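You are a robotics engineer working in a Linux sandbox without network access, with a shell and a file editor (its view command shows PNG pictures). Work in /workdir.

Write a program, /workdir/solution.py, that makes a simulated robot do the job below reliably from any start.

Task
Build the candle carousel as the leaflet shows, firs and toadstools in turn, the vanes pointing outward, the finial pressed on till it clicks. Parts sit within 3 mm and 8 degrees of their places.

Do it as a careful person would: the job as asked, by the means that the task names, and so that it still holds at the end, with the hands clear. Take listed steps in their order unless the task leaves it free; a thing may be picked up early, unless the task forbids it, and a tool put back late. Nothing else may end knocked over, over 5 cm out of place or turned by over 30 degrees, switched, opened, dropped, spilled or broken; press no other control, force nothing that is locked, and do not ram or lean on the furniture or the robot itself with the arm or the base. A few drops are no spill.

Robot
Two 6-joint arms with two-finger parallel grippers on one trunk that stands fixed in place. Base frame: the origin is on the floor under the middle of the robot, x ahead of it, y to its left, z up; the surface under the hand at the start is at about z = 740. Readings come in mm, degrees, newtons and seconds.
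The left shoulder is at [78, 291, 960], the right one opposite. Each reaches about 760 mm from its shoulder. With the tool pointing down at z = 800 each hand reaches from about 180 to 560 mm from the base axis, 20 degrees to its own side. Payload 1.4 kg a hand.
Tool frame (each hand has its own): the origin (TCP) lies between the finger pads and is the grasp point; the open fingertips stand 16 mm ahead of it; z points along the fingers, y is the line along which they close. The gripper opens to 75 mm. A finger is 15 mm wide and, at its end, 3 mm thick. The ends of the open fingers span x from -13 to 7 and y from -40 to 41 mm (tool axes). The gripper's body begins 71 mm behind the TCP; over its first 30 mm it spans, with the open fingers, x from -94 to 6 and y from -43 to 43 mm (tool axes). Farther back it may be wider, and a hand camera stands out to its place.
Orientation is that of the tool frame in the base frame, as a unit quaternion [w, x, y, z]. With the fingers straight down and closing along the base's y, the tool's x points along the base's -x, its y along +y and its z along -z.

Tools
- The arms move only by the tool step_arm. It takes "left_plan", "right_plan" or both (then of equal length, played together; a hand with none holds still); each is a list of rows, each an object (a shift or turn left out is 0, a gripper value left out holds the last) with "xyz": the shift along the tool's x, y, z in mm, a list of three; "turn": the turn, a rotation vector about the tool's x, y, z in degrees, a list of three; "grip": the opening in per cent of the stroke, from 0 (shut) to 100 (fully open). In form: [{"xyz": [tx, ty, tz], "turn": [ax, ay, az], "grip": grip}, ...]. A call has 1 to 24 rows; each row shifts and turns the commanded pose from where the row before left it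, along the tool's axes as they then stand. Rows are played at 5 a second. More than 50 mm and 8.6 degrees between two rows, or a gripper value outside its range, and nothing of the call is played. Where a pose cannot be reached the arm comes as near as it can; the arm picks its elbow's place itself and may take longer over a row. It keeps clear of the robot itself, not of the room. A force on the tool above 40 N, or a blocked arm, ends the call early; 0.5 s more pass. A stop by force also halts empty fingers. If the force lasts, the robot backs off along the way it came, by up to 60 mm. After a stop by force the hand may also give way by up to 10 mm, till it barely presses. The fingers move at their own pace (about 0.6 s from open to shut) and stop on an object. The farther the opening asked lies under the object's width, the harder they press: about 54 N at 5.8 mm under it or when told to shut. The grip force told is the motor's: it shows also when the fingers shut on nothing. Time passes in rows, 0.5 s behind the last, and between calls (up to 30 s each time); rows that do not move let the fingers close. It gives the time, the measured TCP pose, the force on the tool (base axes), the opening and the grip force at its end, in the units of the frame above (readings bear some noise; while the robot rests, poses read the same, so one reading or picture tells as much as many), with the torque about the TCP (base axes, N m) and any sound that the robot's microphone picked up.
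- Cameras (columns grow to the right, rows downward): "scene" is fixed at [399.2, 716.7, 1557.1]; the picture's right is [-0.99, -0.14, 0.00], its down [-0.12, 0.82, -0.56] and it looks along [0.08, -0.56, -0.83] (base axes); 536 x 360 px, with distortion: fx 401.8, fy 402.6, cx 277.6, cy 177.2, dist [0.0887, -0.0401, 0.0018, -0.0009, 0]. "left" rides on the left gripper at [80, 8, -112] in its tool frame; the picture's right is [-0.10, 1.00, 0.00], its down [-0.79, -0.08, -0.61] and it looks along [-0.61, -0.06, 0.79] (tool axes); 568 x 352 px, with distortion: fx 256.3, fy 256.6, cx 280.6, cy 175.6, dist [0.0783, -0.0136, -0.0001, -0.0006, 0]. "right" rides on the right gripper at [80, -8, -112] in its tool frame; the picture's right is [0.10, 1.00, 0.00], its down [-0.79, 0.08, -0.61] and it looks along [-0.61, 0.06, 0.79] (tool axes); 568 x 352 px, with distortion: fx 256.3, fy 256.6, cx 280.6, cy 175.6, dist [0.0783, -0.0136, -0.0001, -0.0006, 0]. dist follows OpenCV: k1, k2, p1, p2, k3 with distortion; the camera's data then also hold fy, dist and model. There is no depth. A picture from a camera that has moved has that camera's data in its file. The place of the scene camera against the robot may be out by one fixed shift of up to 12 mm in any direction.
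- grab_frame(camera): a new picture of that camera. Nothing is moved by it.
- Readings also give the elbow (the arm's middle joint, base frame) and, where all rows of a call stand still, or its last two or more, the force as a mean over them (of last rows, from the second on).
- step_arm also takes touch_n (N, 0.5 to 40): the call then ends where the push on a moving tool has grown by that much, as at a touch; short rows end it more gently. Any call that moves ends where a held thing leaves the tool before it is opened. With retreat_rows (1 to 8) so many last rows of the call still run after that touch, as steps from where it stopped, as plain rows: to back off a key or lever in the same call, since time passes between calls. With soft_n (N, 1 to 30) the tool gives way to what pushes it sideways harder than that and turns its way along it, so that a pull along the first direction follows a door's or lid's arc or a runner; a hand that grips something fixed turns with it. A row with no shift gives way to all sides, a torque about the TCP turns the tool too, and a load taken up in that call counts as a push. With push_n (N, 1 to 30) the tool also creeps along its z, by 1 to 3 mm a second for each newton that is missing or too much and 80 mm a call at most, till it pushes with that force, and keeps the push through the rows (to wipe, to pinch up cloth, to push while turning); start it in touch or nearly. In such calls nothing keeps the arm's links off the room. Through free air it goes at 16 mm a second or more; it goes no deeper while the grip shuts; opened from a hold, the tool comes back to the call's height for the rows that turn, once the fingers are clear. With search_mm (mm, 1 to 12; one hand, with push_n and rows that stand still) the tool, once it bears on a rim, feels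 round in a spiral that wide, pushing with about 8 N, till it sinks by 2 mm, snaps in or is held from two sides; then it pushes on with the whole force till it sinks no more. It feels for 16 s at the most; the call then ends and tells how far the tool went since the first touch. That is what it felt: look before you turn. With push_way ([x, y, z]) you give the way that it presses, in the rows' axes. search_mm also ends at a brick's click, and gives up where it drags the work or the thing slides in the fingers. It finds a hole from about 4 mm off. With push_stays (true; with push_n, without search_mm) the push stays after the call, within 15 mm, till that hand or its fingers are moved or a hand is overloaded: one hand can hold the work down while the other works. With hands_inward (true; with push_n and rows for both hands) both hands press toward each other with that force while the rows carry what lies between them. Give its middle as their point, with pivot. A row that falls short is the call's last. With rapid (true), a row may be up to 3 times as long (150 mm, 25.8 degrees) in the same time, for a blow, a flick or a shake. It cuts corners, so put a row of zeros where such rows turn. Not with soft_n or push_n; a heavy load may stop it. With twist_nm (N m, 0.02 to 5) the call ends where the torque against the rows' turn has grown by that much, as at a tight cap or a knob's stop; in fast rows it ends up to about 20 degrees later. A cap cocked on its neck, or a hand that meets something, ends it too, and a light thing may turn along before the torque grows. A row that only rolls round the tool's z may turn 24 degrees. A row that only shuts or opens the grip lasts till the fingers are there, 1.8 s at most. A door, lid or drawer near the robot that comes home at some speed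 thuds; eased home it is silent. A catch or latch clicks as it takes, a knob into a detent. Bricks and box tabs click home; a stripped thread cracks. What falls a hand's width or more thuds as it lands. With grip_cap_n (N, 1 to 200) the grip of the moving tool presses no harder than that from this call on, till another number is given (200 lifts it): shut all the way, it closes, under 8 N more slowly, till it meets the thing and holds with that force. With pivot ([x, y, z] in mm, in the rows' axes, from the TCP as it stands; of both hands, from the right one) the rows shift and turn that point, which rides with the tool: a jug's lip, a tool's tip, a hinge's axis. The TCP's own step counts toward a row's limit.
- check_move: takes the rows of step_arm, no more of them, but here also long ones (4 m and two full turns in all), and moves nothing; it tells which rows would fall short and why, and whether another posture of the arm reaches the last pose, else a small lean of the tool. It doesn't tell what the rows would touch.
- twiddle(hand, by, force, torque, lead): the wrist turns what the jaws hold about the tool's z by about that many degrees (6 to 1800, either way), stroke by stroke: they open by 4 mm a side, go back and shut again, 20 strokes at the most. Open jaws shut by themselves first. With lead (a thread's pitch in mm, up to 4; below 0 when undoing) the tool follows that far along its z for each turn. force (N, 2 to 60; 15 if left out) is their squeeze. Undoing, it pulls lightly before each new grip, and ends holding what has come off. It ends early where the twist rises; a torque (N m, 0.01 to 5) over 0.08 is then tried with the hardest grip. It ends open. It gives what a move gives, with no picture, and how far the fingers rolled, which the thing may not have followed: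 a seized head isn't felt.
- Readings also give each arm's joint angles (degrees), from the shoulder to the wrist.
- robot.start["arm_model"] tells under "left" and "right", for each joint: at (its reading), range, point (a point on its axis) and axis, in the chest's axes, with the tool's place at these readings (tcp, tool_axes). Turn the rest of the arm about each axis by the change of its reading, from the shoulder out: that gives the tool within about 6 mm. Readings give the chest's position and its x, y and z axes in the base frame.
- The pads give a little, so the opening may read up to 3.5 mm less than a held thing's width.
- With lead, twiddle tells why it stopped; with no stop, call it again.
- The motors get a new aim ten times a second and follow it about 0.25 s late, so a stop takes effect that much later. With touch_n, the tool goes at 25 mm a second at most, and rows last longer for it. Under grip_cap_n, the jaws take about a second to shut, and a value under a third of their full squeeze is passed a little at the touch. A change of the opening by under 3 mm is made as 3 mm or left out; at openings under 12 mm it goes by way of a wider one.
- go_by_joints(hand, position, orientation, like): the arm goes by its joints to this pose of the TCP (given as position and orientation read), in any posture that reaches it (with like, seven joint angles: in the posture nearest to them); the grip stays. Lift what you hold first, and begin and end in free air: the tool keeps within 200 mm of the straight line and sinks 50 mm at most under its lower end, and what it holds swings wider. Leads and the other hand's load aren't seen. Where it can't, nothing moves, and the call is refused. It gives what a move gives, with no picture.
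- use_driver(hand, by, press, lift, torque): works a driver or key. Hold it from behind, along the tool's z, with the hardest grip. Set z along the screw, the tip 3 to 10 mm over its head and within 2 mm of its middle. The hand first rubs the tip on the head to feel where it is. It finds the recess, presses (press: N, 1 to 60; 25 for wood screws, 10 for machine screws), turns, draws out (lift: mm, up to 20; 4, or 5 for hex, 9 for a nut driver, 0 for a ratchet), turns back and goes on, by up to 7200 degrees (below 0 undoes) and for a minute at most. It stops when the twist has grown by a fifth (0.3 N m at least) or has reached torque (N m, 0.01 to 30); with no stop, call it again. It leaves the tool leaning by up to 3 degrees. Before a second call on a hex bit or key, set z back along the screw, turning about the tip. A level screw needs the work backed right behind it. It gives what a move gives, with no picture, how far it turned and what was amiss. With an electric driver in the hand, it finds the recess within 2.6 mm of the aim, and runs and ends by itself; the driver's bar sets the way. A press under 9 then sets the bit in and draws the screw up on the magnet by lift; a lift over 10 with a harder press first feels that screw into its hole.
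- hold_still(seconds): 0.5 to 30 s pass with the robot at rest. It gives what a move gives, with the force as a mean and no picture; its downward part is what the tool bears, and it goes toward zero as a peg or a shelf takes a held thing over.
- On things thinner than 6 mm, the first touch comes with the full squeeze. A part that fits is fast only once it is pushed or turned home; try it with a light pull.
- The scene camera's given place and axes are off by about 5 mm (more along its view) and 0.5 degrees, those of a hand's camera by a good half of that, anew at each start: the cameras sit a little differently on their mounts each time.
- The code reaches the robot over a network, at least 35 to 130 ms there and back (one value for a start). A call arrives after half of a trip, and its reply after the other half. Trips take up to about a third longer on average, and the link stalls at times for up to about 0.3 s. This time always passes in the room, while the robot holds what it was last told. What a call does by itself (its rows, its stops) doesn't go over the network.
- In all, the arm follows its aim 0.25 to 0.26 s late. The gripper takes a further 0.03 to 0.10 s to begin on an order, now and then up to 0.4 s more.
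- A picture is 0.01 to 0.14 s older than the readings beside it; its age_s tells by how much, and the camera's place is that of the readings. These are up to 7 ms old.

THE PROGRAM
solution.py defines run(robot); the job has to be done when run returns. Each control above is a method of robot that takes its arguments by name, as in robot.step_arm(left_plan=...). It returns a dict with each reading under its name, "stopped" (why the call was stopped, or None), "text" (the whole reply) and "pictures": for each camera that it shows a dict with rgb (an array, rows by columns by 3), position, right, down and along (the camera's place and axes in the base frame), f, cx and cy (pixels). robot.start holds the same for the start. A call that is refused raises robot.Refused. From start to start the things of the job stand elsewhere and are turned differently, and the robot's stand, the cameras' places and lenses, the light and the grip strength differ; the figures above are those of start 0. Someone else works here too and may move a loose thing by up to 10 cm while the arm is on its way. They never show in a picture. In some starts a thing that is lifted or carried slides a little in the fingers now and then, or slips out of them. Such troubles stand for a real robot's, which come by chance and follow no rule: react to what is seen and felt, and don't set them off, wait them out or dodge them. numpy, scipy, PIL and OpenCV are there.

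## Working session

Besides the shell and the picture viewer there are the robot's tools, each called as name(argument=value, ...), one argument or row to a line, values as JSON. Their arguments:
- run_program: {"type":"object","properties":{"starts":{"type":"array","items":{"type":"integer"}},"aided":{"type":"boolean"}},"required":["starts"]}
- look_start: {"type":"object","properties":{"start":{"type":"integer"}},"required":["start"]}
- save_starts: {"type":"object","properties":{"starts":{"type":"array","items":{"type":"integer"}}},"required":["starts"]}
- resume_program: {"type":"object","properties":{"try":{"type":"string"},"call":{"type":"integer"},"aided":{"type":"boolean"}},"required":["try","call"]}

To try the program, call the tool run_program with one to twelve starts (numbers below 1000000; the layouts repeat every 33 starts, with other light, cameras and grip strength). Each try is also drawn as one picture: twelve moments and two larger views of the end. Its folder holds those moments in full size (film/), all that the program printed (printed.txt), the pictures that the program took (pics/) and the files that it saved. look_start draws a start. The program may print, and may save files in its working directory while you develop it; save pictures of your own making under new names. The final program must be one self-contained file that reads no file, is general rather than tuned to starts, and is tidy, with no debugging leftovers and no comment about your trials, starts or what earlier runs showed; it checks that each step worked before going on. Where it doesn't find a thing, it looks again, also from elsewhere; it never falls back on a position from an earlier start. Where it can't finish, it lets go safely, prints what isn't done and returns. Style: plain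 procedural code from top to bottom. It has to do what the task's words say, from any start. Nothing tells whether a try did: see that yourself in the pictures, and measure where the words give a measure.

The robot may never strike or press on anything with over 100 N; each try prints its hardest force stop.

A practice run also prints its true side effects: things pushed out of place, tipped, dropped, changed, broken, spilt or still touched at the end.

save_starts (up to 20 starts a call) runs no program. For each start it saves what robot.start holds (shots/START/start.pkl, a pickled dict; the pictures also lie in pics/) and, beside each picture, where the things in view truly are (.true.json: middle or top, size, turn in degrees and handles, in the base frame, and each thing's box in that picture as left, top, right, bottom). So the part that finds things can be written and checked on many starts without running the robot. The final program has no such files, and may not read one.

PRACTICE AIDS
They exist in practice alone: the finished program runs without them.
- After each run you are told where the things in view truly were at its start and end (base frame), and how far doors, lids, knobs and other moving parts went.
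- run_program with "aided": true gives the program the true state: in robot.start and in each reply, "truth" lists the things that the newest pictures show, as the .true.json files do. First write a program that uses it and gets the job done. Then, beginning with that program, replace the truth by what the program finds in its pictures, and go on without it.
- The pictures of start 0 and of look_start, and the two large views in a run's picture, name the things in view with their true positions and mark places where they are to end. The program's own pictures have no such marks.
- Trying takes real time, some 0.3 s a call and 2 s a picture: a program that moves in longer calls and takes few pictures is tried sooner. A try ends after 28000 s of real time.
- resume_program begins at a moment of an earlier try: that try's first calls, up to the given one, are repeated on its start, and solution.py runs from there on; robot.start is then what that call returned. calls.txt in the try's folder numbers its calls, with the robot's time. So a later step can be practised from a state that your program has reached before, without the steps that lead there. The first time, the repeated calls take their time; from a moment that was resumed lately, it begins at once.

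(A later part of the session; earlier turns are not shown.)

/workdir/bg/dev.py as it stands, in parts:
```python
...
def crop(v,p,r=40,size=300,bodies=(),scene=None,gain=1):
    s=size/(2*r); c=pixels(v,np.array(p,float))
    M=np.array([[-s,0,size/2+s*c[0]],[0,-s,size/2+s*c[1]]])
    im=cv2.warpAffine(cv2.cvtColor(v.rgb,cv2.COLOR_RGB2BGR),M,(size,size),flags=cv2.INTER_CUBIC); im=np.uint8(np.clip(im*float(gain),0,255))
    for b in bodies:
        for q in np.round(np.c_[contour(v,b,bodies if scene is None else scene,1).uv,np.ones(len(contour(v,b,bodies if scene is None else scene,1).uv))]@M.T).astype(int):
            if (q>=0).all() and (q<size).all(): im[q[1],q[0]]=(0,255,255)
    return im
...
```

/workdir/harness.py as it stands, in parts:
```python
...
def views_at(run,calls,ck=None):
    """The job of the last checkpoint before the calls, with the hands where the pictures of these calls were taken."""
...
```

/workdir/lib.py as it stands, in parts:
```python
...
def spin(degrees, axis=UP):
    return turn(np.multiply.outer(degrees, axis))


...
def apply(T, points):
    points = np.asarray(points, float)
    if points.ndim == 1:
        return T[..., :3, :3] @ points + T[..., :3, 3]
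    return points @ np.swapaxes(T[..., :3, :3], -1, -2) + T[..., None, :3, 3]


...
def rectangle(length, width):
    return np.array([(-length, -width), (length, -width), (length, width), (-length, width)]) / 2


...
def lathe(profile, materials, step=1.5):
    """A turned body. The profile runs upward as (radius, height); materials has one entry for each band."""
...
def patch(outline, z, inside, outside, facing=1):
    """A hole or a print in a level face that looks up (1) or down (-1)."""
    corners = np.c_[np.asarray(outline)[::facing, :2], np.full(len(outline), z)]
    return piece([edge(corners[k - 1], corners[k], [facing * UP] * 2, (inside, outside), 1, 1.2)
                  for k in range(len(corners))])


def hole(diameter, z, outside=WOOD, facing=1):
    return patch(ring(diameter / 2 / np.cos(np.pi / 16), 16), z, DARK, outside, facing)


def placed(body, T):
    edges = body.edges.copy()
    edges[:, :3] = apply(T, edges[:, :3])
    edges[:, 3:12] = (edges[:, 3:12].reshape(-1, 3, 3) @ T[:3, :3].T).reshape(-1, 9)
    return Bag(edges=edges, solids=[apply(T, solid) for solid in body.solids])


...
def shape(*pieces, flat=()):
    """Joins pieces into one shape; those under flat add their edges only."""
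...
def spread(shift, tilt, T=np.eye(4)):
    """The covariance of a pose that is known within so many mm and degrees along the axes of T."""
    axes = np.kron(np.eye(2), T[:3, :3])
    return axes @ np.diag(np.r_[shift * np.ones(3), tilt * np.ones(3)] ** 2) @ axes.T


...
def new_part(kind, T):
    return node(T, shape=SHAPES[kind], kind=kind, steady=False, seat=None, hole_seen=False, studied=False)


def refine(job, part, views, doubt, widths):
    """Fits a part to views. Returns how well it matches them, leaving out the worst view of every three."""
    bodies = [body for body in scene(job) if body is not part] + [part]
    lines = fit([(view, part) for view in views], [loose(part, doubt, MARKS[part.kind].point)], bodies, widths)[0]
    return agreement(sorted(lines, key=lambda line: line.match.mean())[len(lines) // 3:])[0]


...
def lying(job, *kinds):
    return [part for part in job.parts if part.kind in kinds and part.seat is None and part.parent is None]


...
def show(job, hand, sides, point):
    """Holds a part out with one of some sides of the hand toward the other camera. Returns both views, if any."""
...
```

View /workdir/v/a.png

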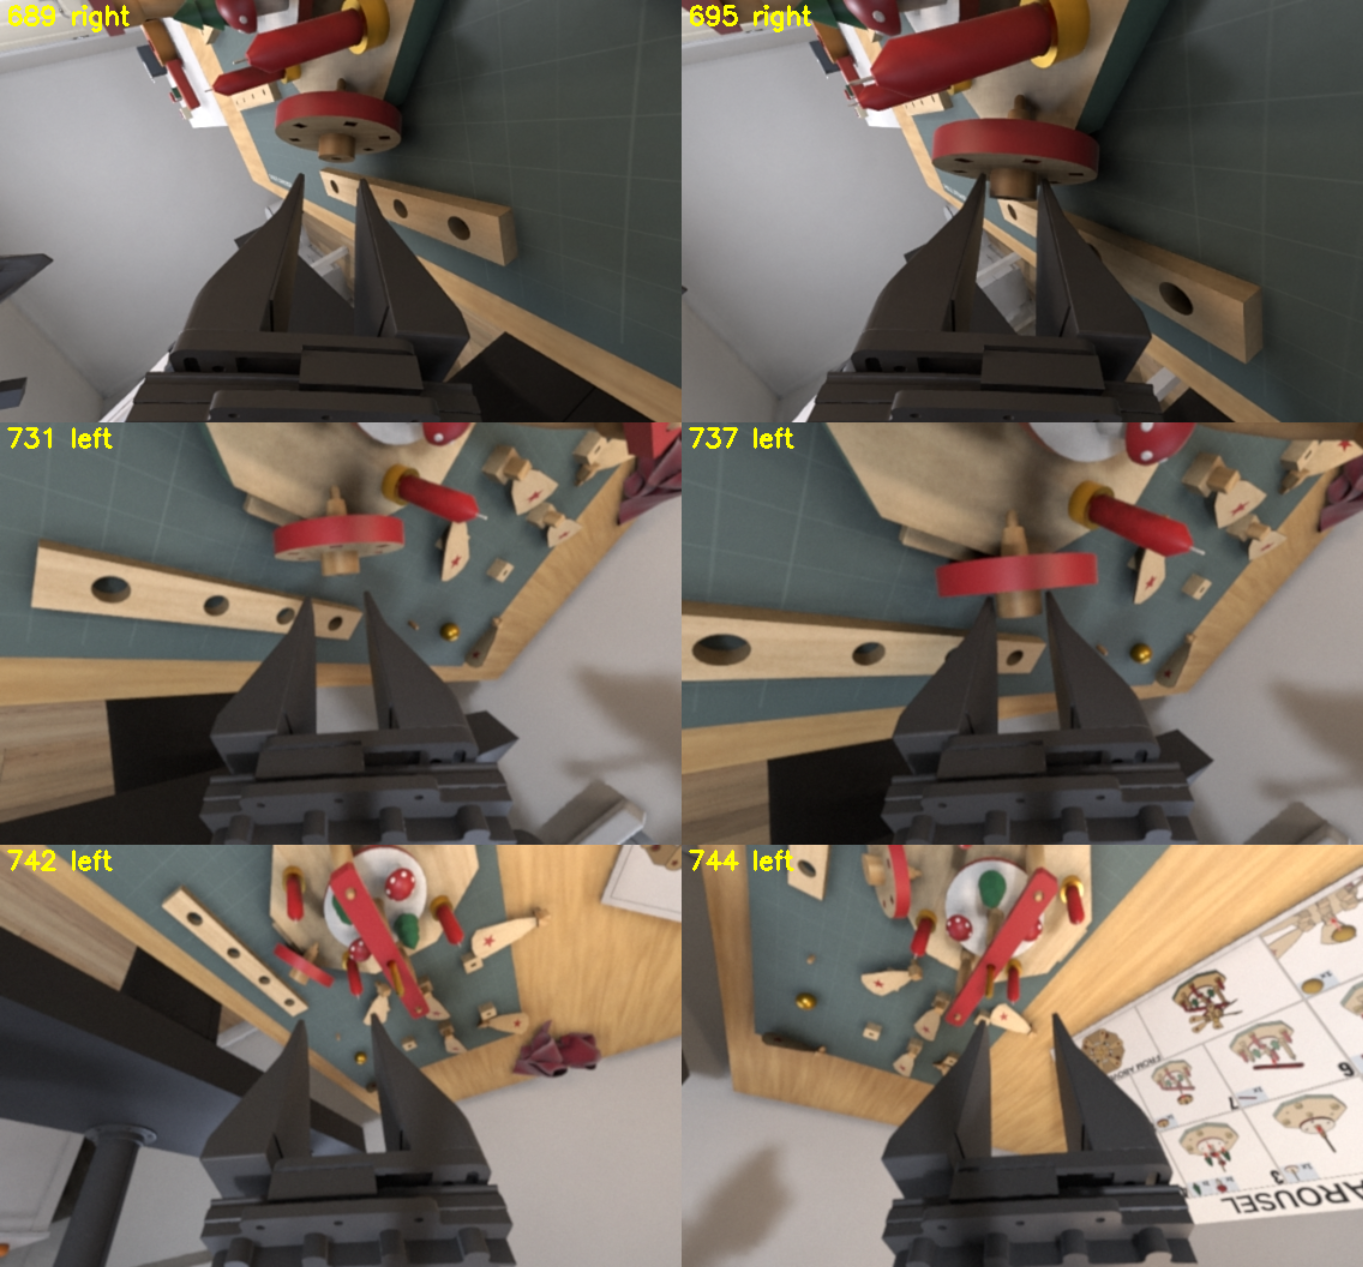

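```bash
cd /workdir; sed -n 1,92p src/h_plan.py
```

```text
# ---------------------------------------------------------------- ways to hold the parts
# A set of grasps has the tool's poses on the part (T), the part's width between the fingers, and a cost for each.

OPENING, RELEASE, BACK_OFF = 14.0, 9.0, 45.0
ROUND = spin(np.arange(0, 360, 10))
SYMMETRY = dict({kind: ROUND for kind in SHAPES}, beam=spin([0, 180]), vane=spin([0]))


def between_pads(points, margin):
    """Which points in the tool's frame lie between the fingers, with the fingers' outline grown by a margin."""
    x, _, z = np.moveaxis(points, -1, 0)
    return (z < 13.5 + margin) & (x < 8 + margin) & (x > 0.94 * z - 17.5 - margin) & (z > -40 - 10 * margin)


def span(body, poses, margin=1.5):
    """Where a shape begins and ends along the line of closing, for poses of it in the tool's frame."""
    points = apply(poses, body.skin[::1 + len(body.skin) // 1500])
    within = between_pads(points, margin)
    return np.where(within, points[..., 1], 99).min(-1), np.where(within, points[..., 1], -99).max(-1)


def width_error(body, pose, width):
    """By how many mm a shape, at a pose in the tool's frame, is too thin or too thick for fingers shut to a width."""
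    return min(abs(np.add(span(body, pose, margin), (width / 2, -width / 2))).sum() for margin in (1.5, 0, -1.5, -3))


def suits(kind, grasp, width):
    """Whether the open gripper gets to a grasp from outside the part, and closes without meeting another bit of it."""
    points = apply(inv(grasp), SHAPES[kind].skin[::2])
    folded = np.c_[points[:, 0], abs(points[:, 1]) - width / 2, points[:, 2]]
    inside = (abs(points[:, 0]) < 15) & (folded[:, 1] < OPENING / 2) & (points[:, 2] < 18 - BACK_OFF)
    return (not inside.any() and gap_to(FINGERS[1], folded) > -1.1 and gap_to(PALM, points) > 6
            and all(gap_to(FINGERS[1], folded + (0, -OPENING / 2, back)) > 2 for back in (10, 20, 35))
            and width_error(SHAPES[kind], inv(grasp), width) < 7)


def grasp_set(rows):
    return Bag(**dict(zip(('T', 'width', 'cost'), map(np.array, zip(*rows)))))


def blindness(kind, grasp):
    """A cost for a grasp in which the hand's camera looks along an upright part, and so cannot see how it leans."""
    sight = angle(grasp[:3, :3] @ (80, 0, -112), UP)
    return 8 * (1 - ramp(sight, 15, 45)) * (kind in ('fir', 'toadstool', 'pillar', 'candle'))


def grasps_at(kind, spots):
    """The grasps that close along the y axis of the spots, from all round that axis and at several depths."""
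    return grasp_set([(T, width, cost + 0.5 * abs(depth - depths[0]) + blindness(kind, T))
                      for spot, width, cost, depths in spots
                      for pitch, depth in zip(*grid(range(-180, 180, 10), depths))
                      for T in [spot @ pointing(0, pitch) @ at(0, 0, -depth)] if suits(kind, T, width)])


def both_ways(spot, *rest):
    return [(spot, *rest), (spot @ spin(180), *rest)]


SPOTS = dict(
    turntable=[(at(0, 0, 68), 13.8, 0, (2,)), (at(0, 0, 125), 5.7, 6, (2,))],
    fir=[(at(0, 0, 19), 24.4, 0, (6, 10)), (at(0, 0, 30.5), 20.4, 8, (7,)), (at(0, 0, 10.5), 11.6, 4, (8, 11))],
    toadstool=[(at(0, 0, 29), 24.8, 0, (2, 8)), (at(0, 0, 16), 14, 0, (6, 10))],
    pillar=[(at(0, 0, 62), 15.1, 0, (2, 8)), (at(0, 0, 102), 15.9, 5, (3, 8))],
    candle=[(at(0, 0, 45), 13.8, 0, (2, 8)), (at(0, 0, 52), 13.8, 2, (6, 10)), (at(0, 0, 12), 13.8, 8, (2, 8))],
    beam=[(at(x, 0, 4.5), 18, abs(x) / 12, (10.5, 8)) for x in (-45, -25, 25, 45)]
    + [spot for x in (-40, 40) for spot in both_ways(at(x, 0, 4.5) @ spin(90, X), 9, 6, (5,))],
    hub=[(at(0, 0, 34), 11.8, 0, (9, 11)), (at(-26, 0, 18) @ spin(90, X), 12, 8, (5,)),
         (at(-26, 0, 18) @ spin(-90, X), 12, 8, (5,))],
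    vane=both_ways(at(0, 0, 22.5), 11.6, 2, (10,)) + both_ways(BLADE @ at(62, 0), 36, 8, (8, 11))
    + both_ways(BLADE @ at(30, 0) @ spin(90, X), 2, 5, (8, 12))
    + both_ways(BLADE @ at(58, 0) @ spin(90, X), 2, 7, (8, 13, 18))
    + [(at(0, 0, 6) @ spin(a), 5.9, 12, (12.5,)) for a in (0, 90, 180, 270)],
    finial=[(at(0, 0, BALL) @ spin(lean, X), 24, abs(lean) / 5 + 2 * (depth - 7), (depth,))
            for lean in (0, -20, 20, -40, 40) for depth in (7, 8.5, 10)])
PINCHES = {kind: [(*spot[:3], spot[3][0]) for spot in spots] for kind, spots in SPOTS.items()}
PINCHES['vane'] += (both_ways(at(0, 0, 14.5) @ spin(90, X), 25, 6, 7) + both_ways(at(0, 0, 20), 11.6, 2, 8)
                    + both_ways(BLADE @ at(26, 0), 23, 6, 8) + both_ways(BLADE @ at(44, 0), 30, 6, 8)
                    + both_ways(BLADE @ at(44, 0) @ spin(90, X), 2, 5, 12))
GRASPS = {kind: grasps_at(kind, spots) for kind, spots in SPOTS.items()}
AXLES = dict(turntable=GRASPS['turntable'],
             hub=grasps_at('hub', [(at(0, 0, 35), 11.2, 0, (9,)), (at(0, 0, 44), 5.2, 3, (10,))]))


def hold_of(hand):
    return grasp_set([(inv(hand.held.T), hand.width, 0)])


# ---------------------------------------------------------------- choosing how to take, to pass and to set a part

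SWAP_COST, TURN_COST, TOO_DEAR = 22, 18, 58
```

```bash
cd /workdir; sed -n 1,215p src/g_find.py
```

```text
# ---------------------------------------------------------------- finding the parts
# Each kind has a mark: a patch of colour with its area in mm2, the point on the part that it stands for, and how far
# that point may be from the patch's middle. The rests are the part's own directions that are up as it stands or lies.

def mark(material, areas, point, slack, *rests):
    return Bag(material=material, areas=areas, point=np.array(point, float), slack=slack, rests=unit([UP, *rests]))


MARKS = dict(turntable=mark(BRIGHT, (1200, 8500), (0, 0, 33.8), 14, UP, (5, 0, 9), (5, 0, 9), (9, 0, -4)),
             beam=mark(RED, (500, 5000), (0, 0, 4.5), 24, UP, UP, (0, 5, 8), Y),
             hub=mark(RED, (150, 1500), (0, 0, 18), 22, UP, (5, 0, 9), (5, 0, 9), (6, 0, -8)),
             candle=mark(RED, (100, 1200), (0, 0, 32), 5, X),
             toadstool=mark(RED, (100, 750), (0, 0, 32.5), 3, (4, 0, 1), (1, 0, -1)),
             fir=mark(GREEN, (100, 1000), (0, 0, 31), 3, (5, 0, -1), (3, 0, 1)),
             finial=mark(GOLD, (120, 600), (0, 0, BALL), 3),
             vane=mark(RED, (8, 190), apply(BLADE, (56, 0, 0)), 2, (8, -95, 31), (8, -95, 31), (15, -99, 0),
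                       (-7, -45, 89), (-25, -60, 76), (-10, 41, -91), (8, 94, -33), (15, 99, 0)),
             pillar=mark(WOOD, (300, 2600), (0, 0, 60), 12, X))
HOMES = dict(candle=CANDLE_RACK, pillar=PILLAR_RACK)
SURE, LIKELY = 0.58, 0.44
FLIPPED_VANE, FLIPPED_BEAM = BLADE @ spin(180, X) @ inv(BLADE), at(0, 0, 9) @ spin(180, X)


def on_table(points):
    """Whether points are where a part may be."""
    return ((points > (-290, -560, TABLE_Z - 6)) & (points < (220, 560, 135))).all(-1)


def blobs(job, view, key):
    """The rays to the patches in a view that may be a mark, and the patches' solid angles."""
    mask = (view.likeness[key.material] > 110) & ~mask_of(view, view.blockers[:3] + job.parts, 5)
    count, labels, stats, middles = cv2.connectedComponentsWithStats(np.uint8(mask))
    vivid = np.bincount(labels[view.likeness[key.material] > 200], minlength=count) > 1
    ways = rays(view, np.nan_to_num(middles))
    sizes = stats[:, 4] * (ways @ world(view.camera)[:3, 2]) ** 3 / view.focal.prod()
    reach = (eye(view)[2] - 25) / np.maximum(-ways[:, 2], 0.01)
    keep = (on_table(eye(view) + reach[:, None] * ways) & vivid & (reach < 700)
            & (sizes * reach ** 2 > 0.7 * key.areas[0]) & (sizes * reach ** 2 < 2 * key.areas[1]))
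    return ways[keep], sizes[keep]


def anchors(job, views, key):
    """Places where rays to a mark's colour meet, those that the most views agree on first."""
    found = [blobs(job, view, key) for view in views]
    ways, sizes = (np.concatenate(column) for column in zip(*found))
    owner = np.repeat(np.arange(len(views)), [len(size) for _, size in found])
    eyes = np.array([eye(view) for view in views])[owner]
    i, j = np.nonzero((owner[:, None] < owner) & (ways @ ways.T < np.cos(np.radians(7))))
    across = np.cross(ways[i], ways[j])
    reach = (np.cross(eyes[j] - eyes[i], ways[j]) * across).sum(1) / (across ** 2).sum(1)
    points = eyes[i] + reach[:, None] * ways[i]
    points = points[on_table(points) & (abs(((eyes[j] - eyes[i]) * unit(across)).sum(1)) < 1.5 * key.slack + 1)]
    reach = points @ ways.T - (eyes * ways).sum(1)
    misses = norm(points[:, None] - eyes - reach[..., None] * ways)
    fitting = (reach > 30) & (sizes * reach ** 2 > key.areas[0]) & (sizes * reach ** 2 < key.areas[1])
    votes = fitting * np.maximum(0, 1 - (misses / (2 * key.slack + 1.5)) ** 2)
    places = []
    while len(points) and len(places) < 40 and votes.sum(1).max() > 1.2:
        best = votes.sum(1).argmax()
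        flats = votes[best, :, None, None] * (np.eye(3) - ways[:, :, None] * ways[:, None])
        place = np.linalg.solve(flats.sum(0), np.einsum('nij,nj->i', flats, eyes))
        witnesses = len(views_of(job, views, place, len(views)))
        if witnesses > 1 and on_table(place) and job.leaflet.query(place)[0] > 12:
            places.append((votes[best].sum() / (witnesses + 3), place))
        votes *= np.where(votes[best] > 0, 0.6, 1) * (norm(points - points[best]) > 1.2 * key.slack + 8)[:, None]
    return [place for _, place in sorted(places, key=lambda entry: -entry[0])]


def ridge_maps(view):
    """For eight directions, how near each pixel is to a picture edge that faces that way, from 0 to 255."""
    if view.ridges is None:
        grey = view.image.mean(2, keepdims=True)
        mixed = np.concatenate([grey, np.sqrt(3) * (view.image - grey)], 2) / np.float32(1)
        dx, dy = (cv2.Sobel(mixed.astype(np.float32), -1, k, 1 - k, scale=1 / 8) for k in (1, 0))
        xx, xy, yy = (dx * dx).sum(2), (dx * dy).sum(2), (dy * dy).sum(2)
        contrast = (xx + yy) / (0.06 * grey[..., 0] + 3) ** 2
        facing = np.arctan2(2 * xy, xx - yy)
        maps = [contrast / (1 + contrast) * ramp(np.cos(facing - k * np.pi / 4), 0.3, 0.85) for k in range(8)]
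        view.ridges = np.array([cv2.GaussianBlur(cv2.dilate(np.uint8(255 * m), None), (0, 0), 1) for m in maps])
    return view.ridges


def explained(job, view):
    """The pixels of a view that show a gripper or an edge of a known thing."""
    mask = np.zeros(view.rgb.shape[:2], np.uint8)
    for body in scene(job):
        u, v = contour(view, body, [body], 1).uv.round().astype(int).T
        mask[v, u] = 1
    return (cv2.dilate(mask, np.ones((5, 5), np.uint8)) > 0) | mask_of(view, view.blockers)


def rate(views, body, poses, count):
    """A quick score for many poses of a shape, from about so many of its edge samples in each view."""
    total, weight = np.zeros(len(poses)), np.full(len(poses), 1e-6)
    for view in views:
        ridges, to_camera = ridge_maps(view), inv(world(view.camera)) @ poses
        edges = body.edges[RANDOM.permutation(len(body.edges))]
        eyes = inv(to_camera)[:, :3, 3]

        def showing(rows, origins):
            left, right = (origins @ n.T > (n * rows[:, :3]).sum(1) for n in (rows[:, 6:9], rows[:, 9:12]))
            return left, right, (left != right) | (left & (rows[:, 14] > 0))

        edges = edges[:int(count / showing(edges, eyes[:8])[2].mean())]
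        left, right, shows = showing(edges, eyes)
        pose, row = np.nonzero(shows)
        R = to_camera[pose, :3, :3]
        points = np.einsum('nij,nj->ni', R, edges[row, :3]) + to_camera[pose, :3, 3]
        uv = project(view, points)
        tangent = np.einsum('nij,nj->ni', R, edges[row, 3:6])
        tangent = tangent[:, :2] - tangent[:, 2:] * points[:, :2] / points[:, 2:]
        normal = unit(tangent)[:, ::-1] * (-1, 1)
        (u, v), (ul, vl), (ur, vr) = (np.clip(uv + k * normal + 0.5, 0, view.size - 1).astype(int).T
                                      for k in (0, -2, 2))
        colour = np.minimum(view.likeness[np.where(left[pose, row], edges[row, 12], ANY).astype(int), vl, ul],
                            view.likeness[np.where(right[pose, row], edges[row, 13], ANY).astype(int), vr, ur]) / 255
        ridge = ridges[np.round(np.arctan2(normal[:, 1], normal[:, 0]) * 8 / np.pi).astype(int) % 8, v, u] / 255
        length, seen = norm(tangent) * edges[row, 15], in_picture(view, uv) & ~view.covered[v, u]
        total += np.bincount(pose, length * np.where(seen, (0.2 + 0.8 * colour) * (0.3 + 0.7 * ridge), 0.3), len(poses))
        weight += np.bincount(pose, length, len(poses))
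    return total / weight


def ground_gap(body, poses):
    """How high above the mat or the table a shape's lowest point is."""
    points = apply(poses, body.corners[::1 + len(body.corners) // 60])
    return (points[..., 2] - floor_height(points)).min(-1)


def likely_poses(views, kind, place, slack):
    """The best few poses of a kind with its mark near a place or, with more slack than the mark's, its middle."""
    key, body = MARKS[kind], SHAPES[kind]
    count = 20000 if slack > key.slack and kind == 'vane' else 6000 if kind == 'vane' or slack > 10 else 1200
    ups = key.rests[RANDOM.integers(len(key.rests), size=count)]
    wobble = RANDOM.normal(size=(count, 3)) * RANDOM.choice([1, 1, 8, 8, 25], (count, 1)) * (kind != 'finial')
    poses = (frame(place + RANDOM.normal(size=(count, 3)) * slack * (0.6 if slack > 10 else 0.4))
             @ spin(RANDOM.uniform(0, 360, count)) @ turn(wobble) @ tilt(ups, UP)
             @ frame(-(body.middle if slack > key.slack else key.point)))
    if slack > 10:
        poses[:, 2, 3] -= ground_gap(body, poses)
    return narrowed(views, kind, poses, slack, grounded=True)


def narrowed(views, kind, poses, slack, grounded):
    """The best few distinct ones of many poses of a kind, by a search that narrows round by round."""
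    key, body = MARKS[kind], SHAPES[kind]
    for keep, samples, size in ((150, 20, 1), (60, 40, 0.6), (30, 70, 0.35), (30, 120, 0)):
        gaps = ground_gap(body, poses)
        poses, gaps = poses[gaps > -6], gaps[gaps > -6]
        if not len(poses):
            return []
        scores = rate(views, body, poses, samples) - 0.04 * grounded * ramp(abs(gaps), 2, 8)
        poses = poses[np.argsort(-scores)[:keep]]
        if size:
            spreads = size * np.repeat([1 + slack / 8, 6 * (kind != 'finial')], 3)
            steps = RANDOM.normal(size=(9, len(poses), 6)) * spreads
            poses = np.r_[poses, nudged(poses, steps, key.point).reshape(-1, 4, 4)]
    distinct = []
    for pose in poses:
        if all(difference(kind, pose, known) > 7 for known in distinct):
            distinct.append(pose)
    return distinct[:3]


def difference(kind, a, b):
    """How far apart two poses of a part are, in mm, leaving out turns that don't change its form."""
    points = dict(vane=[(0, 0, 0), (70, 0, 20)], beam=[(-80, 0, 4.5), (80, 0, 4.5)], finial=[(0, 0, BALL)])
    points = np.array(points.get(kind, [(0, 0, 0), 2 * SHAPES[kind].middle * UP]), float)
    return min(norm(apply(a, points) - apply(b, points[::way])).max() for way in ((1, -1) if kind == 'beam' else (1,)))


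def views_of(job, views, place, most, own=None):
    """The nearest views that have a place in sight."""
    def sees(view):
        seen = apply(inv(world(view.camera)), place + ring(10, 4, 6))
        bodies = [*view.blockers, *[body for body in scene(job) if body is not own]]
        return (seen[:, 2].min() > 30 and in_picture(view, project(view, seen)).all()
                and in_sight(eye(view), place + ring(10, 4, 6), bodies).sum() > 1)

    return sorted(filter(sees, views), key=lambda view: norm(eye(view) - place))[:most]


def new_part(kind, T):
    return node(T, shape=SHAPES[kind], kind=kind, steady=False, seat=None, hole_seen=False, studied=False)


def refine(job, part, views, doubt, widths):
    """Fits a part to views. Returns how well it matches them, leaving out the worst view of every three."""
    bodies = [body for body in scene(job) if body is not part] + [part]
    lines = fit([(view, part) for view in views], [loose(part, doubt, MARKS[part.kind].point)], bodies, widths)[0]
    return agreement(sorted(lines, key=lambda line: line.match.mean())[len(lines) // 3:])[0]


def levelled(kind, pose):
    """The nearest upright pose of a part, with its mark in the same place."""
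    return nudged(pose, np.r_[0, 0, 0, turn_vector(tilt(pose[:3, 2], UP))], MARKS[kind].point)


def is_possible(job, part):
    """Whether a part is on the table, and inside other things by no more than its peg."""
    points = apply(part.T, part.shape.skin[::1 + len(part.shape.skin) // 200])
    inside = (points[:, 2] < floor_height(points) - 2) | (job.leaflet.query(points)[0] < 12)
    for body in scene(job):
        local, planes = apply(inv(world(body)), points), body.shape.planes
        inside |= (planes[..., :3] @ local.T + planes[..., 3:]).max(1).min(0) < 0.5
    return inside.mean() < (0.3 if part.kind in HOMES else 0.15) and on_table(apply(part.T, part.shape.middle))


def best_at(job, views, kind, place, slack):
    """The part of a kind that best explains the views of a place, or None."""
    views, best = views_of(job, views, place, 6), None
    poses = likely_poses(views[:5], kind, place, slack) if len(views) > 1 else []
    for pose in poses + [pose @ FLIPPED_VANE for pose in poses[:2] if kind == 'vane']:
```

```bash
cd /workdir; sed -n 215,400p src/g_find.py; grep -n "^def \|^[A-Za-z]* *=" dev.py | head -30
```

```text
    for pose in poses + [pose @ FLIPPED_VANE for pose in poses[:2] if kind == 'vane']:
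        part = new_part(kind, pose)
        part.match = refine(job, part, views, spread(4, 0.01 if kind == 'finial' else 8), (4, 2.5, 1.5))
        if (best is None or part.match > best.match) and is_possible(job, part):
            best = part
    if best is None:
        return None
    if kind == 'beam' and best.T[2, 2] < 0:
        best.T = best.T @ FLIPPED_BEAM
    if angle(best.T[:3, 2], UP) < 22:
        upright = new_part(kind, levelled(kind, best.T))
        upright.match = refine(job, upright, views, spread(3, (0.1, 0.1, 3)), (2.5, 1.5))
        lies_flat = kind == 'beam' and upright.match > SURE and abs(ground_gap(upright.shape, upright.T)) < 1.5
        best = upright if lies_flat or upright.match > best.match - 0.025 else best
    return best


def ground_map(job, views, points, value):
    """The mean of a value that the views' pixels have at points, where no known thing is in the way."""
    total, weight = np.zeros(points.shape[:2]), np.full(points.shape[:2], 0.5)
    for view in views:
        seen = apply(inv(world(view.camera)), points)
        uv = project(view, seen)
        free = np.float32(~mask_of(view, view.blockers + scene(job), 5) & ~view.covered)
        trust = sample(free, uv) * in_picture(view, uv) * (seen[..., 2] > 30) / (1 + (norm(seen) / 500) ** 8)
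        total, weight = total + trust * sample(np.float32(value(view)), uv), weight + trust
    return total / weight


def ground_points(xs, ys, height):
    points = np.dstack([*np.meshgrid(xs, ys), np.zeros((len(ys), len(xs)))])
    return points + (floor_height(points) + height)[..., None] * UP


def leftovers(job, views):
    """The places where the views show edges that no known thing explains, the plainest first."""
    points = ground_points(np.arange(-260, 220, 4), np.arange(-520, 521, 4), 8)
    score = ground_map(job, views, points, lambda view: ramp(1.0 * ridge_maps(view).max(0), 50, 150))
    clear = job.leaflet.query(points)[0] > 20
    score, places = cv2.GaussianBlur(score * clear * on_table(points), (0, 0), 2.5), []
    while len(places) < 16 and score.max() > 0.1:
        places.append(points.reshape(-1, 3)[score.argmax()])
        score[norm(points - places[-1]) < 45] = 0
    return places


def find_leaflet(job, views):
    """Finds the foot of the leaflet, where the bare table ends, and puts its leaning face on that."""
    points = ground_points(np.arange(135, 360, 3), np.arange(-390, 391, 10), 0)
    pale = ground_map(job, views, points, lambda view: view.likeness[PALE] / 255) > 0.4
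    feet = points[np.arange(len(points)), pale.argmax(1)][pale.any(1)]
    if len(feet) > 10:
        pairs = feet[RANDOM.integers(len(feet), size=(200, 2))]
        ways = unit(pairs[:, 1] - pairs[:, 0] + 1e-3 * Y)
        on_line = norm(np.cross(feet - pairs[:, :1], ways[:, None])) < 5
        feet, back = feet[on_line[on_line.sum(1).argmax()]], np.cross(ways[on_line.sum(1).argmax()], UP)
        ends = feet.mean(0) + np.outer((-1, 1), unit(feet[-1] - feet[0])) * max(210, 420 - norm(feet[-1] - feet[0]) / 2)
        job.leaflet = leaflet_on(ends, back * np.sign(back[0]))
        job.feet = feet  #DEV


def is_taken(job, place):
    return any(gap_to(body.shape, apply(inv(world(body)), place[None])) < 1 for body in scene(job))


def missing(job, kind):
    return COUNTS[kind] - sum(part.kind == kind for part in job.parts)


def accept(job, part):
    """Adds a part that was found, unless all of its kind are known or its place is taken."""
    taken = [p for p in job.parts if p.kind == part.kind and difference(p.kind, world(p), part.T) < 16]
    if missing(job, part.kind) and not taken and is_possible(job, part):
        job.parts.append(part)


def search_places(job, views, kind, places, slack):
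    """Adds the parts of a kind that the views plainly show near the places. Returns those that they may show."""
    doubtful = []
    for place in places:
        if missing(job, kind) and (slack > 10 or not is_taken(job, place)):
            part = best_at(job, views, kind, place, slack)
            FOUND(kind, place, part)  #DEV
            if part is not None and part.match > SURE:
                accept(job, part)
            elif part is not None and part.match > LIKELY:
                doubtful.append(part)
    return doubtful


def find_threaded_beam(job, views):
    """Finds a beam that hangs on the spindle."""
    views = views_of(job, views, 45 * X + 105 * UP, 3) + views_of(job, views, -45 * X + 105 * UP, 3)
    if len(views) > 1 and missing(job, 'beam') and seated(job, 'turntable'):
        for view in views:
            view.covered = mask_of(view, view.blockers)
        heights, spins, tilts = RANDOM.uniform((60, 0, -12), (140, 180, 12), (4000, 3)).T
        for pose in narrowed(views, 'beam', frame(np.outer(heights, UP)) @ spin(spins) @ spin(tilts, Y), 4, False):
            part = new_part('beam', pose)
            part.match = refine(job, part, views, spread(2, 5), (4, 2.5, 1.5))
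            if part.match > SURE and norm(part.T[:2, 3]) < 8:
                accept(job, part)


def find_parts(job, views):
    """Finds the parts that aren't known yet: on seats, in racks, by their marks, and last by any edges left over.

    Returns the finds that it is less sure of, the best first.
    """
    find_seated(job, views)
    find_threaded_beam(job, views)
    for kind, homes in HOMES.items():
        for home in homes[:len(homes) * bool(missing(job, kind))]:
            part = new_part(kind, home)
            near = views_of(job, views, apply(home, MARKS[kind].point), 6)
            part.match = refine(job, part, near, spread(1.5, 1), (3, 1.5))
            if part.match > LIKELY and not is_taken(job, apply(part.T, MARKS[kind].point)):
                job.parts.append(part)
    doubtful = []
    for by_mark in (True, False):
        for kind in ('candle', 'toadstool', 'fir', 'finial', 'vane', 'turntable', 'hub', 'beam', 'pillar'):
            if missing(job, kind):
                for view in views:
                    view.covered = explained(job, view)
                places = anchors(job, views, MARKS[kind])[:14] if by_mark else leftovers(job, views)
                doubtful += search_places(job, views, kind, places, MARKS[kind].slack if by_mark else 30)
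    return sorted(doubtful, key=lambda part: -part.match)


def search(job):
    """Looks for the parts that aren't known: round the place where one was lost, or else all over the table."""
    if job.last_seen is not None:
        place, job.last_seen = job.last_seen, None
        views = look_round(job, place)
        if len(views) > 1:
            find_parts(job, views)
        return
    views = []
    for hand in job.hands:
        if other(job, hand).sightings:
            rest(job, other(job, hand))
        views += [] if hand.sightings else find_kit(job, hand)
        views += survey(job, hand, 25 * bool(job.surveys))
    for view in views:
        view.covered = explained(job, view)
    if not job.surveys:
        find_leaflet(job, views)
    job.surveys += 1
    for part in find_parts(job, views):
        accept(job, part)
    DEBUG('survey', len(views), [k for k in COUNTS if missing(job, k)], [(p.kind, round(p.match, 2)) for p in job.parts if getattr(p, "match", 1) < .58])  #DEV
34:def rundir(x):
38:def load(x=-1):
44:def draw(v,bodies,scene=None,s=2,col=(0,255,255),img=None,flip=True):
50:def crop(v,p,r=40,size=300,bodies=(),scene=None,gain=1):
58:def show(ims,cols=3,s=1,out='/workdir/v/a.png'): mont(ims,out,cols,s)
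59:def replay_survey(x):
66:KINDS={'spindle turntable':'turntable','fir figure':'fir','toadstool figure':'toadstool','turned pillar':'pillar','top beam':'beam','small candle':'candle','fan hub':'hub','fan vane':'vane','glitter finial':'finial'}
67:def kit_true(truth):
70:def truth_parts(truth,K=None):
76:def layout_truth(s):
81:def fake_job(s):
86:def describe(g): 
88:def motions(x):
99:def cache_survey(d):
103:def survey_of(s):
```

```bash
cd /workdir; sed -n 93,304p src/h_plan.py
```

```text
PUSHES = dict({kind: (3, 6, 9) for kind in SHAPES}, finial=(6, 12, 16, 20, 24, 28, 32, 20, 32))


def strain(hand, q):
    """A cost for joints that are near their limits, near the robot's body or where something went wrong before."""
    cost = 0.4 * np.maximum(0, 14 - joint_room(q)) + 0.02 * abs(q[..., 4]) + 0.02 * abs(q[..., 5])
    cost += 1.5 * np.maximum(0, 4 - joint_room(q))
    cost += 0.5 * np.maximum(0, -28 - q[..., 1]) + 0.8 * np.maximum(0, -48 - q[..., 2])
    return cost + sum(15 * np.exp(-(norm(q - bad) / 20) ** 2) for bad in hand.shunned)


def tightness(spare):
    return np.where(spare > 0, 12 / (1 + np.maximum(spare, 0)) - 1, np.inf)


def pose_costs(hand, tools, gaps, around, lift, slack=0, load=None, push=0):
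    """Costs of tool poses that the open hand enters along its fingers, pushes down at and leaves upward.

    There is a row of poses for each gap. The cost is infinite where a pose won't do or its row has better ones.
    """
    costs, spare = np.full(tools.shape[:2], np.inf), np.full(tools.shape[:2], 10.0)
    q = np.zeros(tools.shape[:2] + (4, 6))
    near = joint_room(joints_for(hand, tools)) > -2 * slack
    T = tools[near]
    q[near] = joints_for(hand, np.stack([T, T @ at(0, 0, -15), at(0, 0, lift) @ T, T @ at(0, 0, -BACK_OFF)], 1))
    near[near] = joint_room(q[near]).min(1) > -2 * slack
    near[near] = joint_room(q[near, 0] + strain_for(q[near, 0], push)) > -2 * slack - 2
    costs[near] = strain(hand, q[near]).max(1)
    for stations, stride, keep in (((0,), 12, 60), ((0, 2, 3), 5, 12), ((0,), 1, 4), ((1, 2, 3), 2, 2)):
        total = costs + tightness(spare)
        np.put_along_axis(costs, np.argsort(total, 1)[:, keep:], np.inf, 1)
        rows, columns = np.nonzero(np.isfinite(costs + total))
        for station, first in zip(*grid(stations, range(0, len(rows), 150))):
            some = rows[first:first + 150], columns[first:first + 150]
            here = room_at(hand, around, q[(*some, station)], gaps[some[0]], load, stride)
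            spare[some] = np.minimum(spare[some], here + slack)
    return costs + tightness(spare)


def best_poses(hand, poses, grasps, opening, around, lift, slack=0, push=0):
    """For each grasp the cost and the index of the best one of a part's poses."""
    costs = pose_costs(hand, poses @ grasps.T[:, None], grasps.width + opening, around, lift, slack, push=push)
    return costs.min(1), costs.argmin(1)


def seat_poses(kind, seats):
    return np.concatenate([world(seat) @ SYMMETRY[kind] for seat in seats])


def takes_from(kind, T, width):
    """How the other hand may take a part that is held so: costs, and poses on the part, for each grasp and spin."""
    grasps = GRASPS[kind]
    takes = SYMMETRY[kind][::2 if kind in ('candle', 'fir', 'toadstool') else 1] @ grasps.T[:, None]
    fingers = [FINGERS[side].skin + (0, side * gap / 2, -back) for side in (-1, 1) for gap, back in
               ((width, 0), (width + RELEASE, 0), (width + RELEASE, 20))]
    giver = cKDTree(np.concatenate([*fingers, thinned(PALM.skin, 1.3)]), balanced_tree=False)
    spare = np.where(angle((inv(T) @ takes)[..., :3, 2], UP) > 50, 10.0, 0)
    for opening, back, stride in ((OPENING, 0, 12), (0, 0, 3), (OPENING, 0, 3), (OPENING, 20, 6)):
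        some = np.nonzero(spare > 0)
        points, needs = gripper_points(grasps.width[some[0]] + opening, stride)
        points = apply(inv(T) @ takes[some] @ at(0, 0, -back), points)
        distances = giver.query(points, distance_upper_bound=40)[0]
        spare[some] = np.minimum(spare[some], (distances - 2 * needs + 1.5).min(1, initial=10))
    return tightness(spare) + 1.5 * np.maximum(0, 8 - spare) + grasps.cost[:, None], takes


def has_leeway(hand, tools):
    """Whether the arm has some degrees to spare at tool poses, and where it backs off from them."""
    able = joint_room(joints_for(hand, tools)) > 5
    able[able] = joint_room(joints_for(hand, tools[able] @ at(0, 0, -BACK_OFF))) > 5
    return able


def meeting_tools(job, hand):
    """Many poses of a tool in the free air between the two arms, all well within its reach."""
    places = apply(job.stand.T, RANDOM.uniform((300, -110, 930), (470, 110, 1100), (80000, 3)))
    tools = frame(places, Rotation.random(len(places), random_state=RANDOM).as_matrix())
    return tools[has_leeway(hand, tools)]


def overhang(tools):
    """A cost for holding a part where it would fall on the carousel."""
    return 10 * (1 - ramp(norm(tools[:, :2, 3]), 70, 170))


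def meeting(job, kind, giver, T, width, take, take_width, arounds):
    """The cost and the giver's tool pose of the best place to pass a part from one grasp to another."""
    taker = other(job, giver)
    tools = np.array([giver.meetings, giver.meetings @ inv(T) @ take])
    tools = tools[:, has_leeway(taker, tools[1])]
    if tools.shape[1] < 4:
        return np.inf, None
    q = [joints_for(hand, poses) for hand, poses in zip((giver, taker), tools)]
    best = np.argsort(strain(giver, q[0]) + strain(taker, q[1]) + overhang(tools[0]))[:16]
    load = apply(inv(T), SHAPES[kind].corners)
    costs = sum(pose_costs(hand, poses[best, None], np.full(len(best), gap + OPENING), arounds[hand], 0, -2, load)[:, 0]
                for hand, poses, gap, load in zip((giver, taker), tools, (width, take_width), (load, None)))
    costs += overhang(tools[0, best])
    a, b = (body_points(hand, joints[best], 0, None, 12) for hand, joints in zip((giver, taker), q))
    apart = norm(a[0][:, :, None] - b[0][:, None]) - a[1][:, None] - b[1]
    costs[np.minimum(apart[:, -10:].min((1, 2)), apart[:, :, -10:].min((1, 2))) < 10] = np.inf
    return costs.min() / 2, tools[0, best[costs.argmin()]]


def best_swap(job, kind, giver, T, width, endings, arounds, limit, twice):
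    """The best change of hands after which a part can be set, at once or with a second change, or None."""
    taker, widths = other(job, giver), GRASPS[kind].width
    costs, takes = takes_from(kind, T, width)
    best, tries = Bag(cost=limit), 0
    totals = SWAP_COST + costs + (SWAP_COST + endings[giver].min() if twice else endings[taker][:, None])
    order = np.argsort((totals + twice * RANDOM.uniform(0, 10, costs.shape)).ravel())
    for k, j in zip(*np.unravel_index(order, costs.shape)):
        if not totals[k, j] < best.cost - 1 or tries > (5 if twice else 12):
            break
        cost, tool = meeting(job, kind, giver, T, width, takes[k, j], widths[k], arounds)
        tries += 0.04 if tool is None else 0.4 if cost == np.inf else 1
        cost += SWAP_COST + costs[k, j] + (0 if twice else endings[taker][k])
        if twice and cost < best.cost:
            back = best_swap(job, kind, taker, takes[k, j], widths[k], endings, arounds, best.cost - cost, False)
            cost += back.cost if back else np.inf
        if cost < best.cost:
            best = Bag(cost=cost, tool=tool, T=takes[k, j], width=widths[k])
    return best if best.cost < limit else None


def endings_for(job, kind, seats, arounds):
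    """For each hand and grasp, what it costs to set a part on the best of the seats."""
    return {hand: GRASPS[kind].cost + best_poses(hand, seat_poses(kind, seats), GRASPS[kind], RELEASE, arounds[hand],
                                                 seats[0].depth + 14, 0, max(PUSHES[kind]))[0] for hand in job.hands}


def new_pick(hand, part, around, T, width, number, effort):
    """A way to take a part. The effort is greater where the fingers might shut on something else as well."""
    nearest = around[0].tree.query(apply(world(part) @ T, gripper_points(width)[0]), distance_upper_bound=3)[0].min()
    return Bag(part=part, hand=hand, T=T, width=width, number=number, effort=effort + 7 * max(0, 3 - nearest))


def exact_picks(hand, part, around, slack):
    grasps, spins = GRASPS[part.kind], SYMMETRY[part.kind]
    costs, best = best_poses(hand, world(part) @ spins, grasps, OPENING, around, 35, slack)
    costs += grasps.cost / 2
    return [new_pick(hand, part, around, spins[best[k]] @ grasps.T[k], grasps.width[k], k, costs[k])
            for k in np.nonzero(np.isfinite(costs))[0]]


def skewed_picks(hand, part, around, slack, count=80000):
    """Picks that close somewhat askew on a part. The fingers hold it so, or turn it straight as they shut."""
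    rows = RANDOM.integers(len(PINCHES[part.kind]), size=count)
    places, widths, costs, depths = (np.array(column)[rows] for column in zip(*PINCHES[part.kind]))
    skews, shallow = RANDOM.normal(size=(count, 3)) * (17, 0, 17), RANDOM.uniform(-3, 4, count)
    T = (RANDOM.choice(SYMMETRY[part.kind], count) @ places @ turn(skews)
         @ pointing(0, RANDOM.uniform(-180, 180, count))
         @ frame(np.outer(np.minimum(depths + shallow, np.maximum(depths, 11.5)), -UP)))
    some = np.nonzero((norm(skews) < 42) & (T[:, :3, 2] @ world(part)[2, :3] < -0.5))[0]
    some = some[joint_room(joints_for(hand, world(part) @ T[some])) > -slack][:2000]
    low, high = span(part.shape, inv(T[some]))
    T, spans, excess = T[some] @ frame(np.outer(low + high, Y / 2)), high - low, high - low - widths[some]
    costs = (costs + 0.35 * norm(skews) + shallow)[some]
    costs += np.where((spans > 0) & (excess < 16), 0.3 * abs(excess), np.inf)
    costs += pose_costs(hand, world(part) @ T[:, None], spans + OPENING, around, 35, slack)[:, 0]
    return [new_pick(hand, part, around, T[k], spans[k], None, costs[k] + 8)
            for k in np.argsort(costs)[:40] if costs[k] < np.inf and suits(part.kind, T[k], spans[k])]


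def add_onward_costs(job, picks, endings, arounds):
    """Notes what it costs to set the part after each pick: at once or, for the easiest picks, by changing hands."""
    least = min(costs.min() for costs in endings.values())
    for pick in picks:
        pick.onward = np.inf if pick.number is None else endings[pick.hand][pick.number]
    for twice, count in ((False, 12), (True, 6)):
        for pick in sorted(picks, key=lambda pick: pick.effort + RANDOM.uniform(0, 4))[:count]:
            limit = min(3 * TOO_DEAR, *[p.effort + p.onward for p in picks]) - pick.effort
            if limit > (1 + twice) * SWAP_COST + least + 8:
                swap = best_swap(job, pick.part.kind, pick.hand, pick.T, pick.width, endings, arounds, limit, twice)
                pick.onward = swap.cost if swap else pick.onward


def pick_cost(pick):
    return pick.effort + min(pick.onward, 3 * TOO_DEAR)


def plan_pick(job, parts, seats):
    """The part, the hand and the grasp with which one of the seats is filled most easily, or None."""
    arounds = {hand: surroundings(job, hand, partner=()) for hand in job.hands}
    endings, picks = endings_for(job, parts[0].kind, seats, arounds), []
    for picker, slack in ((exact_picks, 0), (skewed_picks, 0), (exact_picks, 2), (skewed_picks, 2), (skewed_picks, 3)):
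        if not picks or not slack and min(map(pick_cost, picks)) > TOO_DEAR:
            more = [pick for part in parts for hand in job.hands
                    for pick in picker(hand, part, surroundings(job, hand, [part], partner=()), slack)]
            add_onward_costs(job, more, endings, arounds)
            picks += more
    return min(picks, key=pick_cost, default=None)


def easiest_pick(job, part):
    picks = [pick for picker in (exact_picks, skewed_picks) for hand in job.hands
             for pick in picker(hand, part, surroundings(job, hand, [part], partner=()), 0)]
    return min(picks, key=lambda pick: pick.effort, default=Bag(effort=np.inf))


def plan_early_pick(job):
    """A pick for a vane that would be much harder to get at with the carousel standing before it, or None."""
    carousel = [new_part(kind, T) for kind, row in SEATS.items() if row.carrier is None for T in row.poses]
    later = Bag(**{**vars(job), 'parts': job.parts + carousel})
    for vane in lying(job, 'vane'):
        if apply(vane.T, vane.shape.middle)[0] > 50:
            pick = easiest_pick(job, vane)
            if pick.effort < 25 and easiest_pick(later, vane).effort > max(28, pick.effort + 10):
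                return pick
    return None
```

```bash
cd /workdir; cat > t.py <<'E'
from harness import *
job,V=views_at('040_start363',[689,731,737,742,744],'ck0685.pkl')
hub=lying(job,'hub')[0]; T0=hub.T@at(0,0,36)@spin(180,X); job.parts.remove(hub)
def shp(r,z0,sock=True):
    profile = [(r, z0), (r, 12), (37, 12), (37, 24), (7, 24), (5, 40), (2.6, 40), (2.6, 47), (1.9, 48)]
    so=[patch(rectangle(6.16, 6.16), z, DARK, WOOD,f) for z,f in ((24,1),(12,-1))]
    return shape(lathe(profile, [WOOD, WOOD, RED, RED] + [WOOD] * 6),*[placed(s, spin(a) @ at(28, 0)) for a in range(0, 360, 60) for s in so],hole(6.4,z0,WOOD,-1))
for r in (9,10,10.5,11):
  for z0 in (0,):
    out=[]
    for v in V[:3]:
      best=(0,)
      for a in range(0,60,12):
        p=new_part('hub',T0@spin(a)); p.shape=shp(r,z0)
        m=refine(job,p,[v],spread(3,6),(6,4,2.5,1.5))
        if m>best[0]: best=(m,p)
      out.append(best)
    print(r,z0,[round(b[0],3) for b in out])
    if r==10.5: keep=out
show([crop(v,apply(b[1].T,(0,0,15)),50,420,[b[1]],[b[1]]) for v,b in zip(V,keep)]+[crop(v,apply(b[1].T,(0,0,15)),50,420) for v,b in zip(V,keep)],3,1)
E
OMP_NUM_THREADS=1 python3 t.py
```

```text
Traceback (most recent call last):
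  File "/workdir/t.py", line 2, in <module>
    job,V=views_at('040_start363',[689,731,737,742,744],'ck0685.pkl')
          ~~~~~~~~^^^^^^^^^^^^^^^^^^^^^^^^^^^^^^^^^^^^^^^^^^^^^^^^^^^
  File "/workdir/harness.py", line 82, in views_at
    d=rundir(run); cks=sorted(glob.glob(d+'/ck*.pkl')); f=f'{d}/{ck}' if ck else [c for c in cks if int(c[-8:-4])<=calls[0]][-1]
  File "/workdir/dev.py", line 37, in rundir
    return D[x] if x<0 else [d for d in D if int(os.path.basename(d).split('_')[0])==x][0]
                   ^^^
TypeError: '<' not supported between instances of 'str' and 'int'
```

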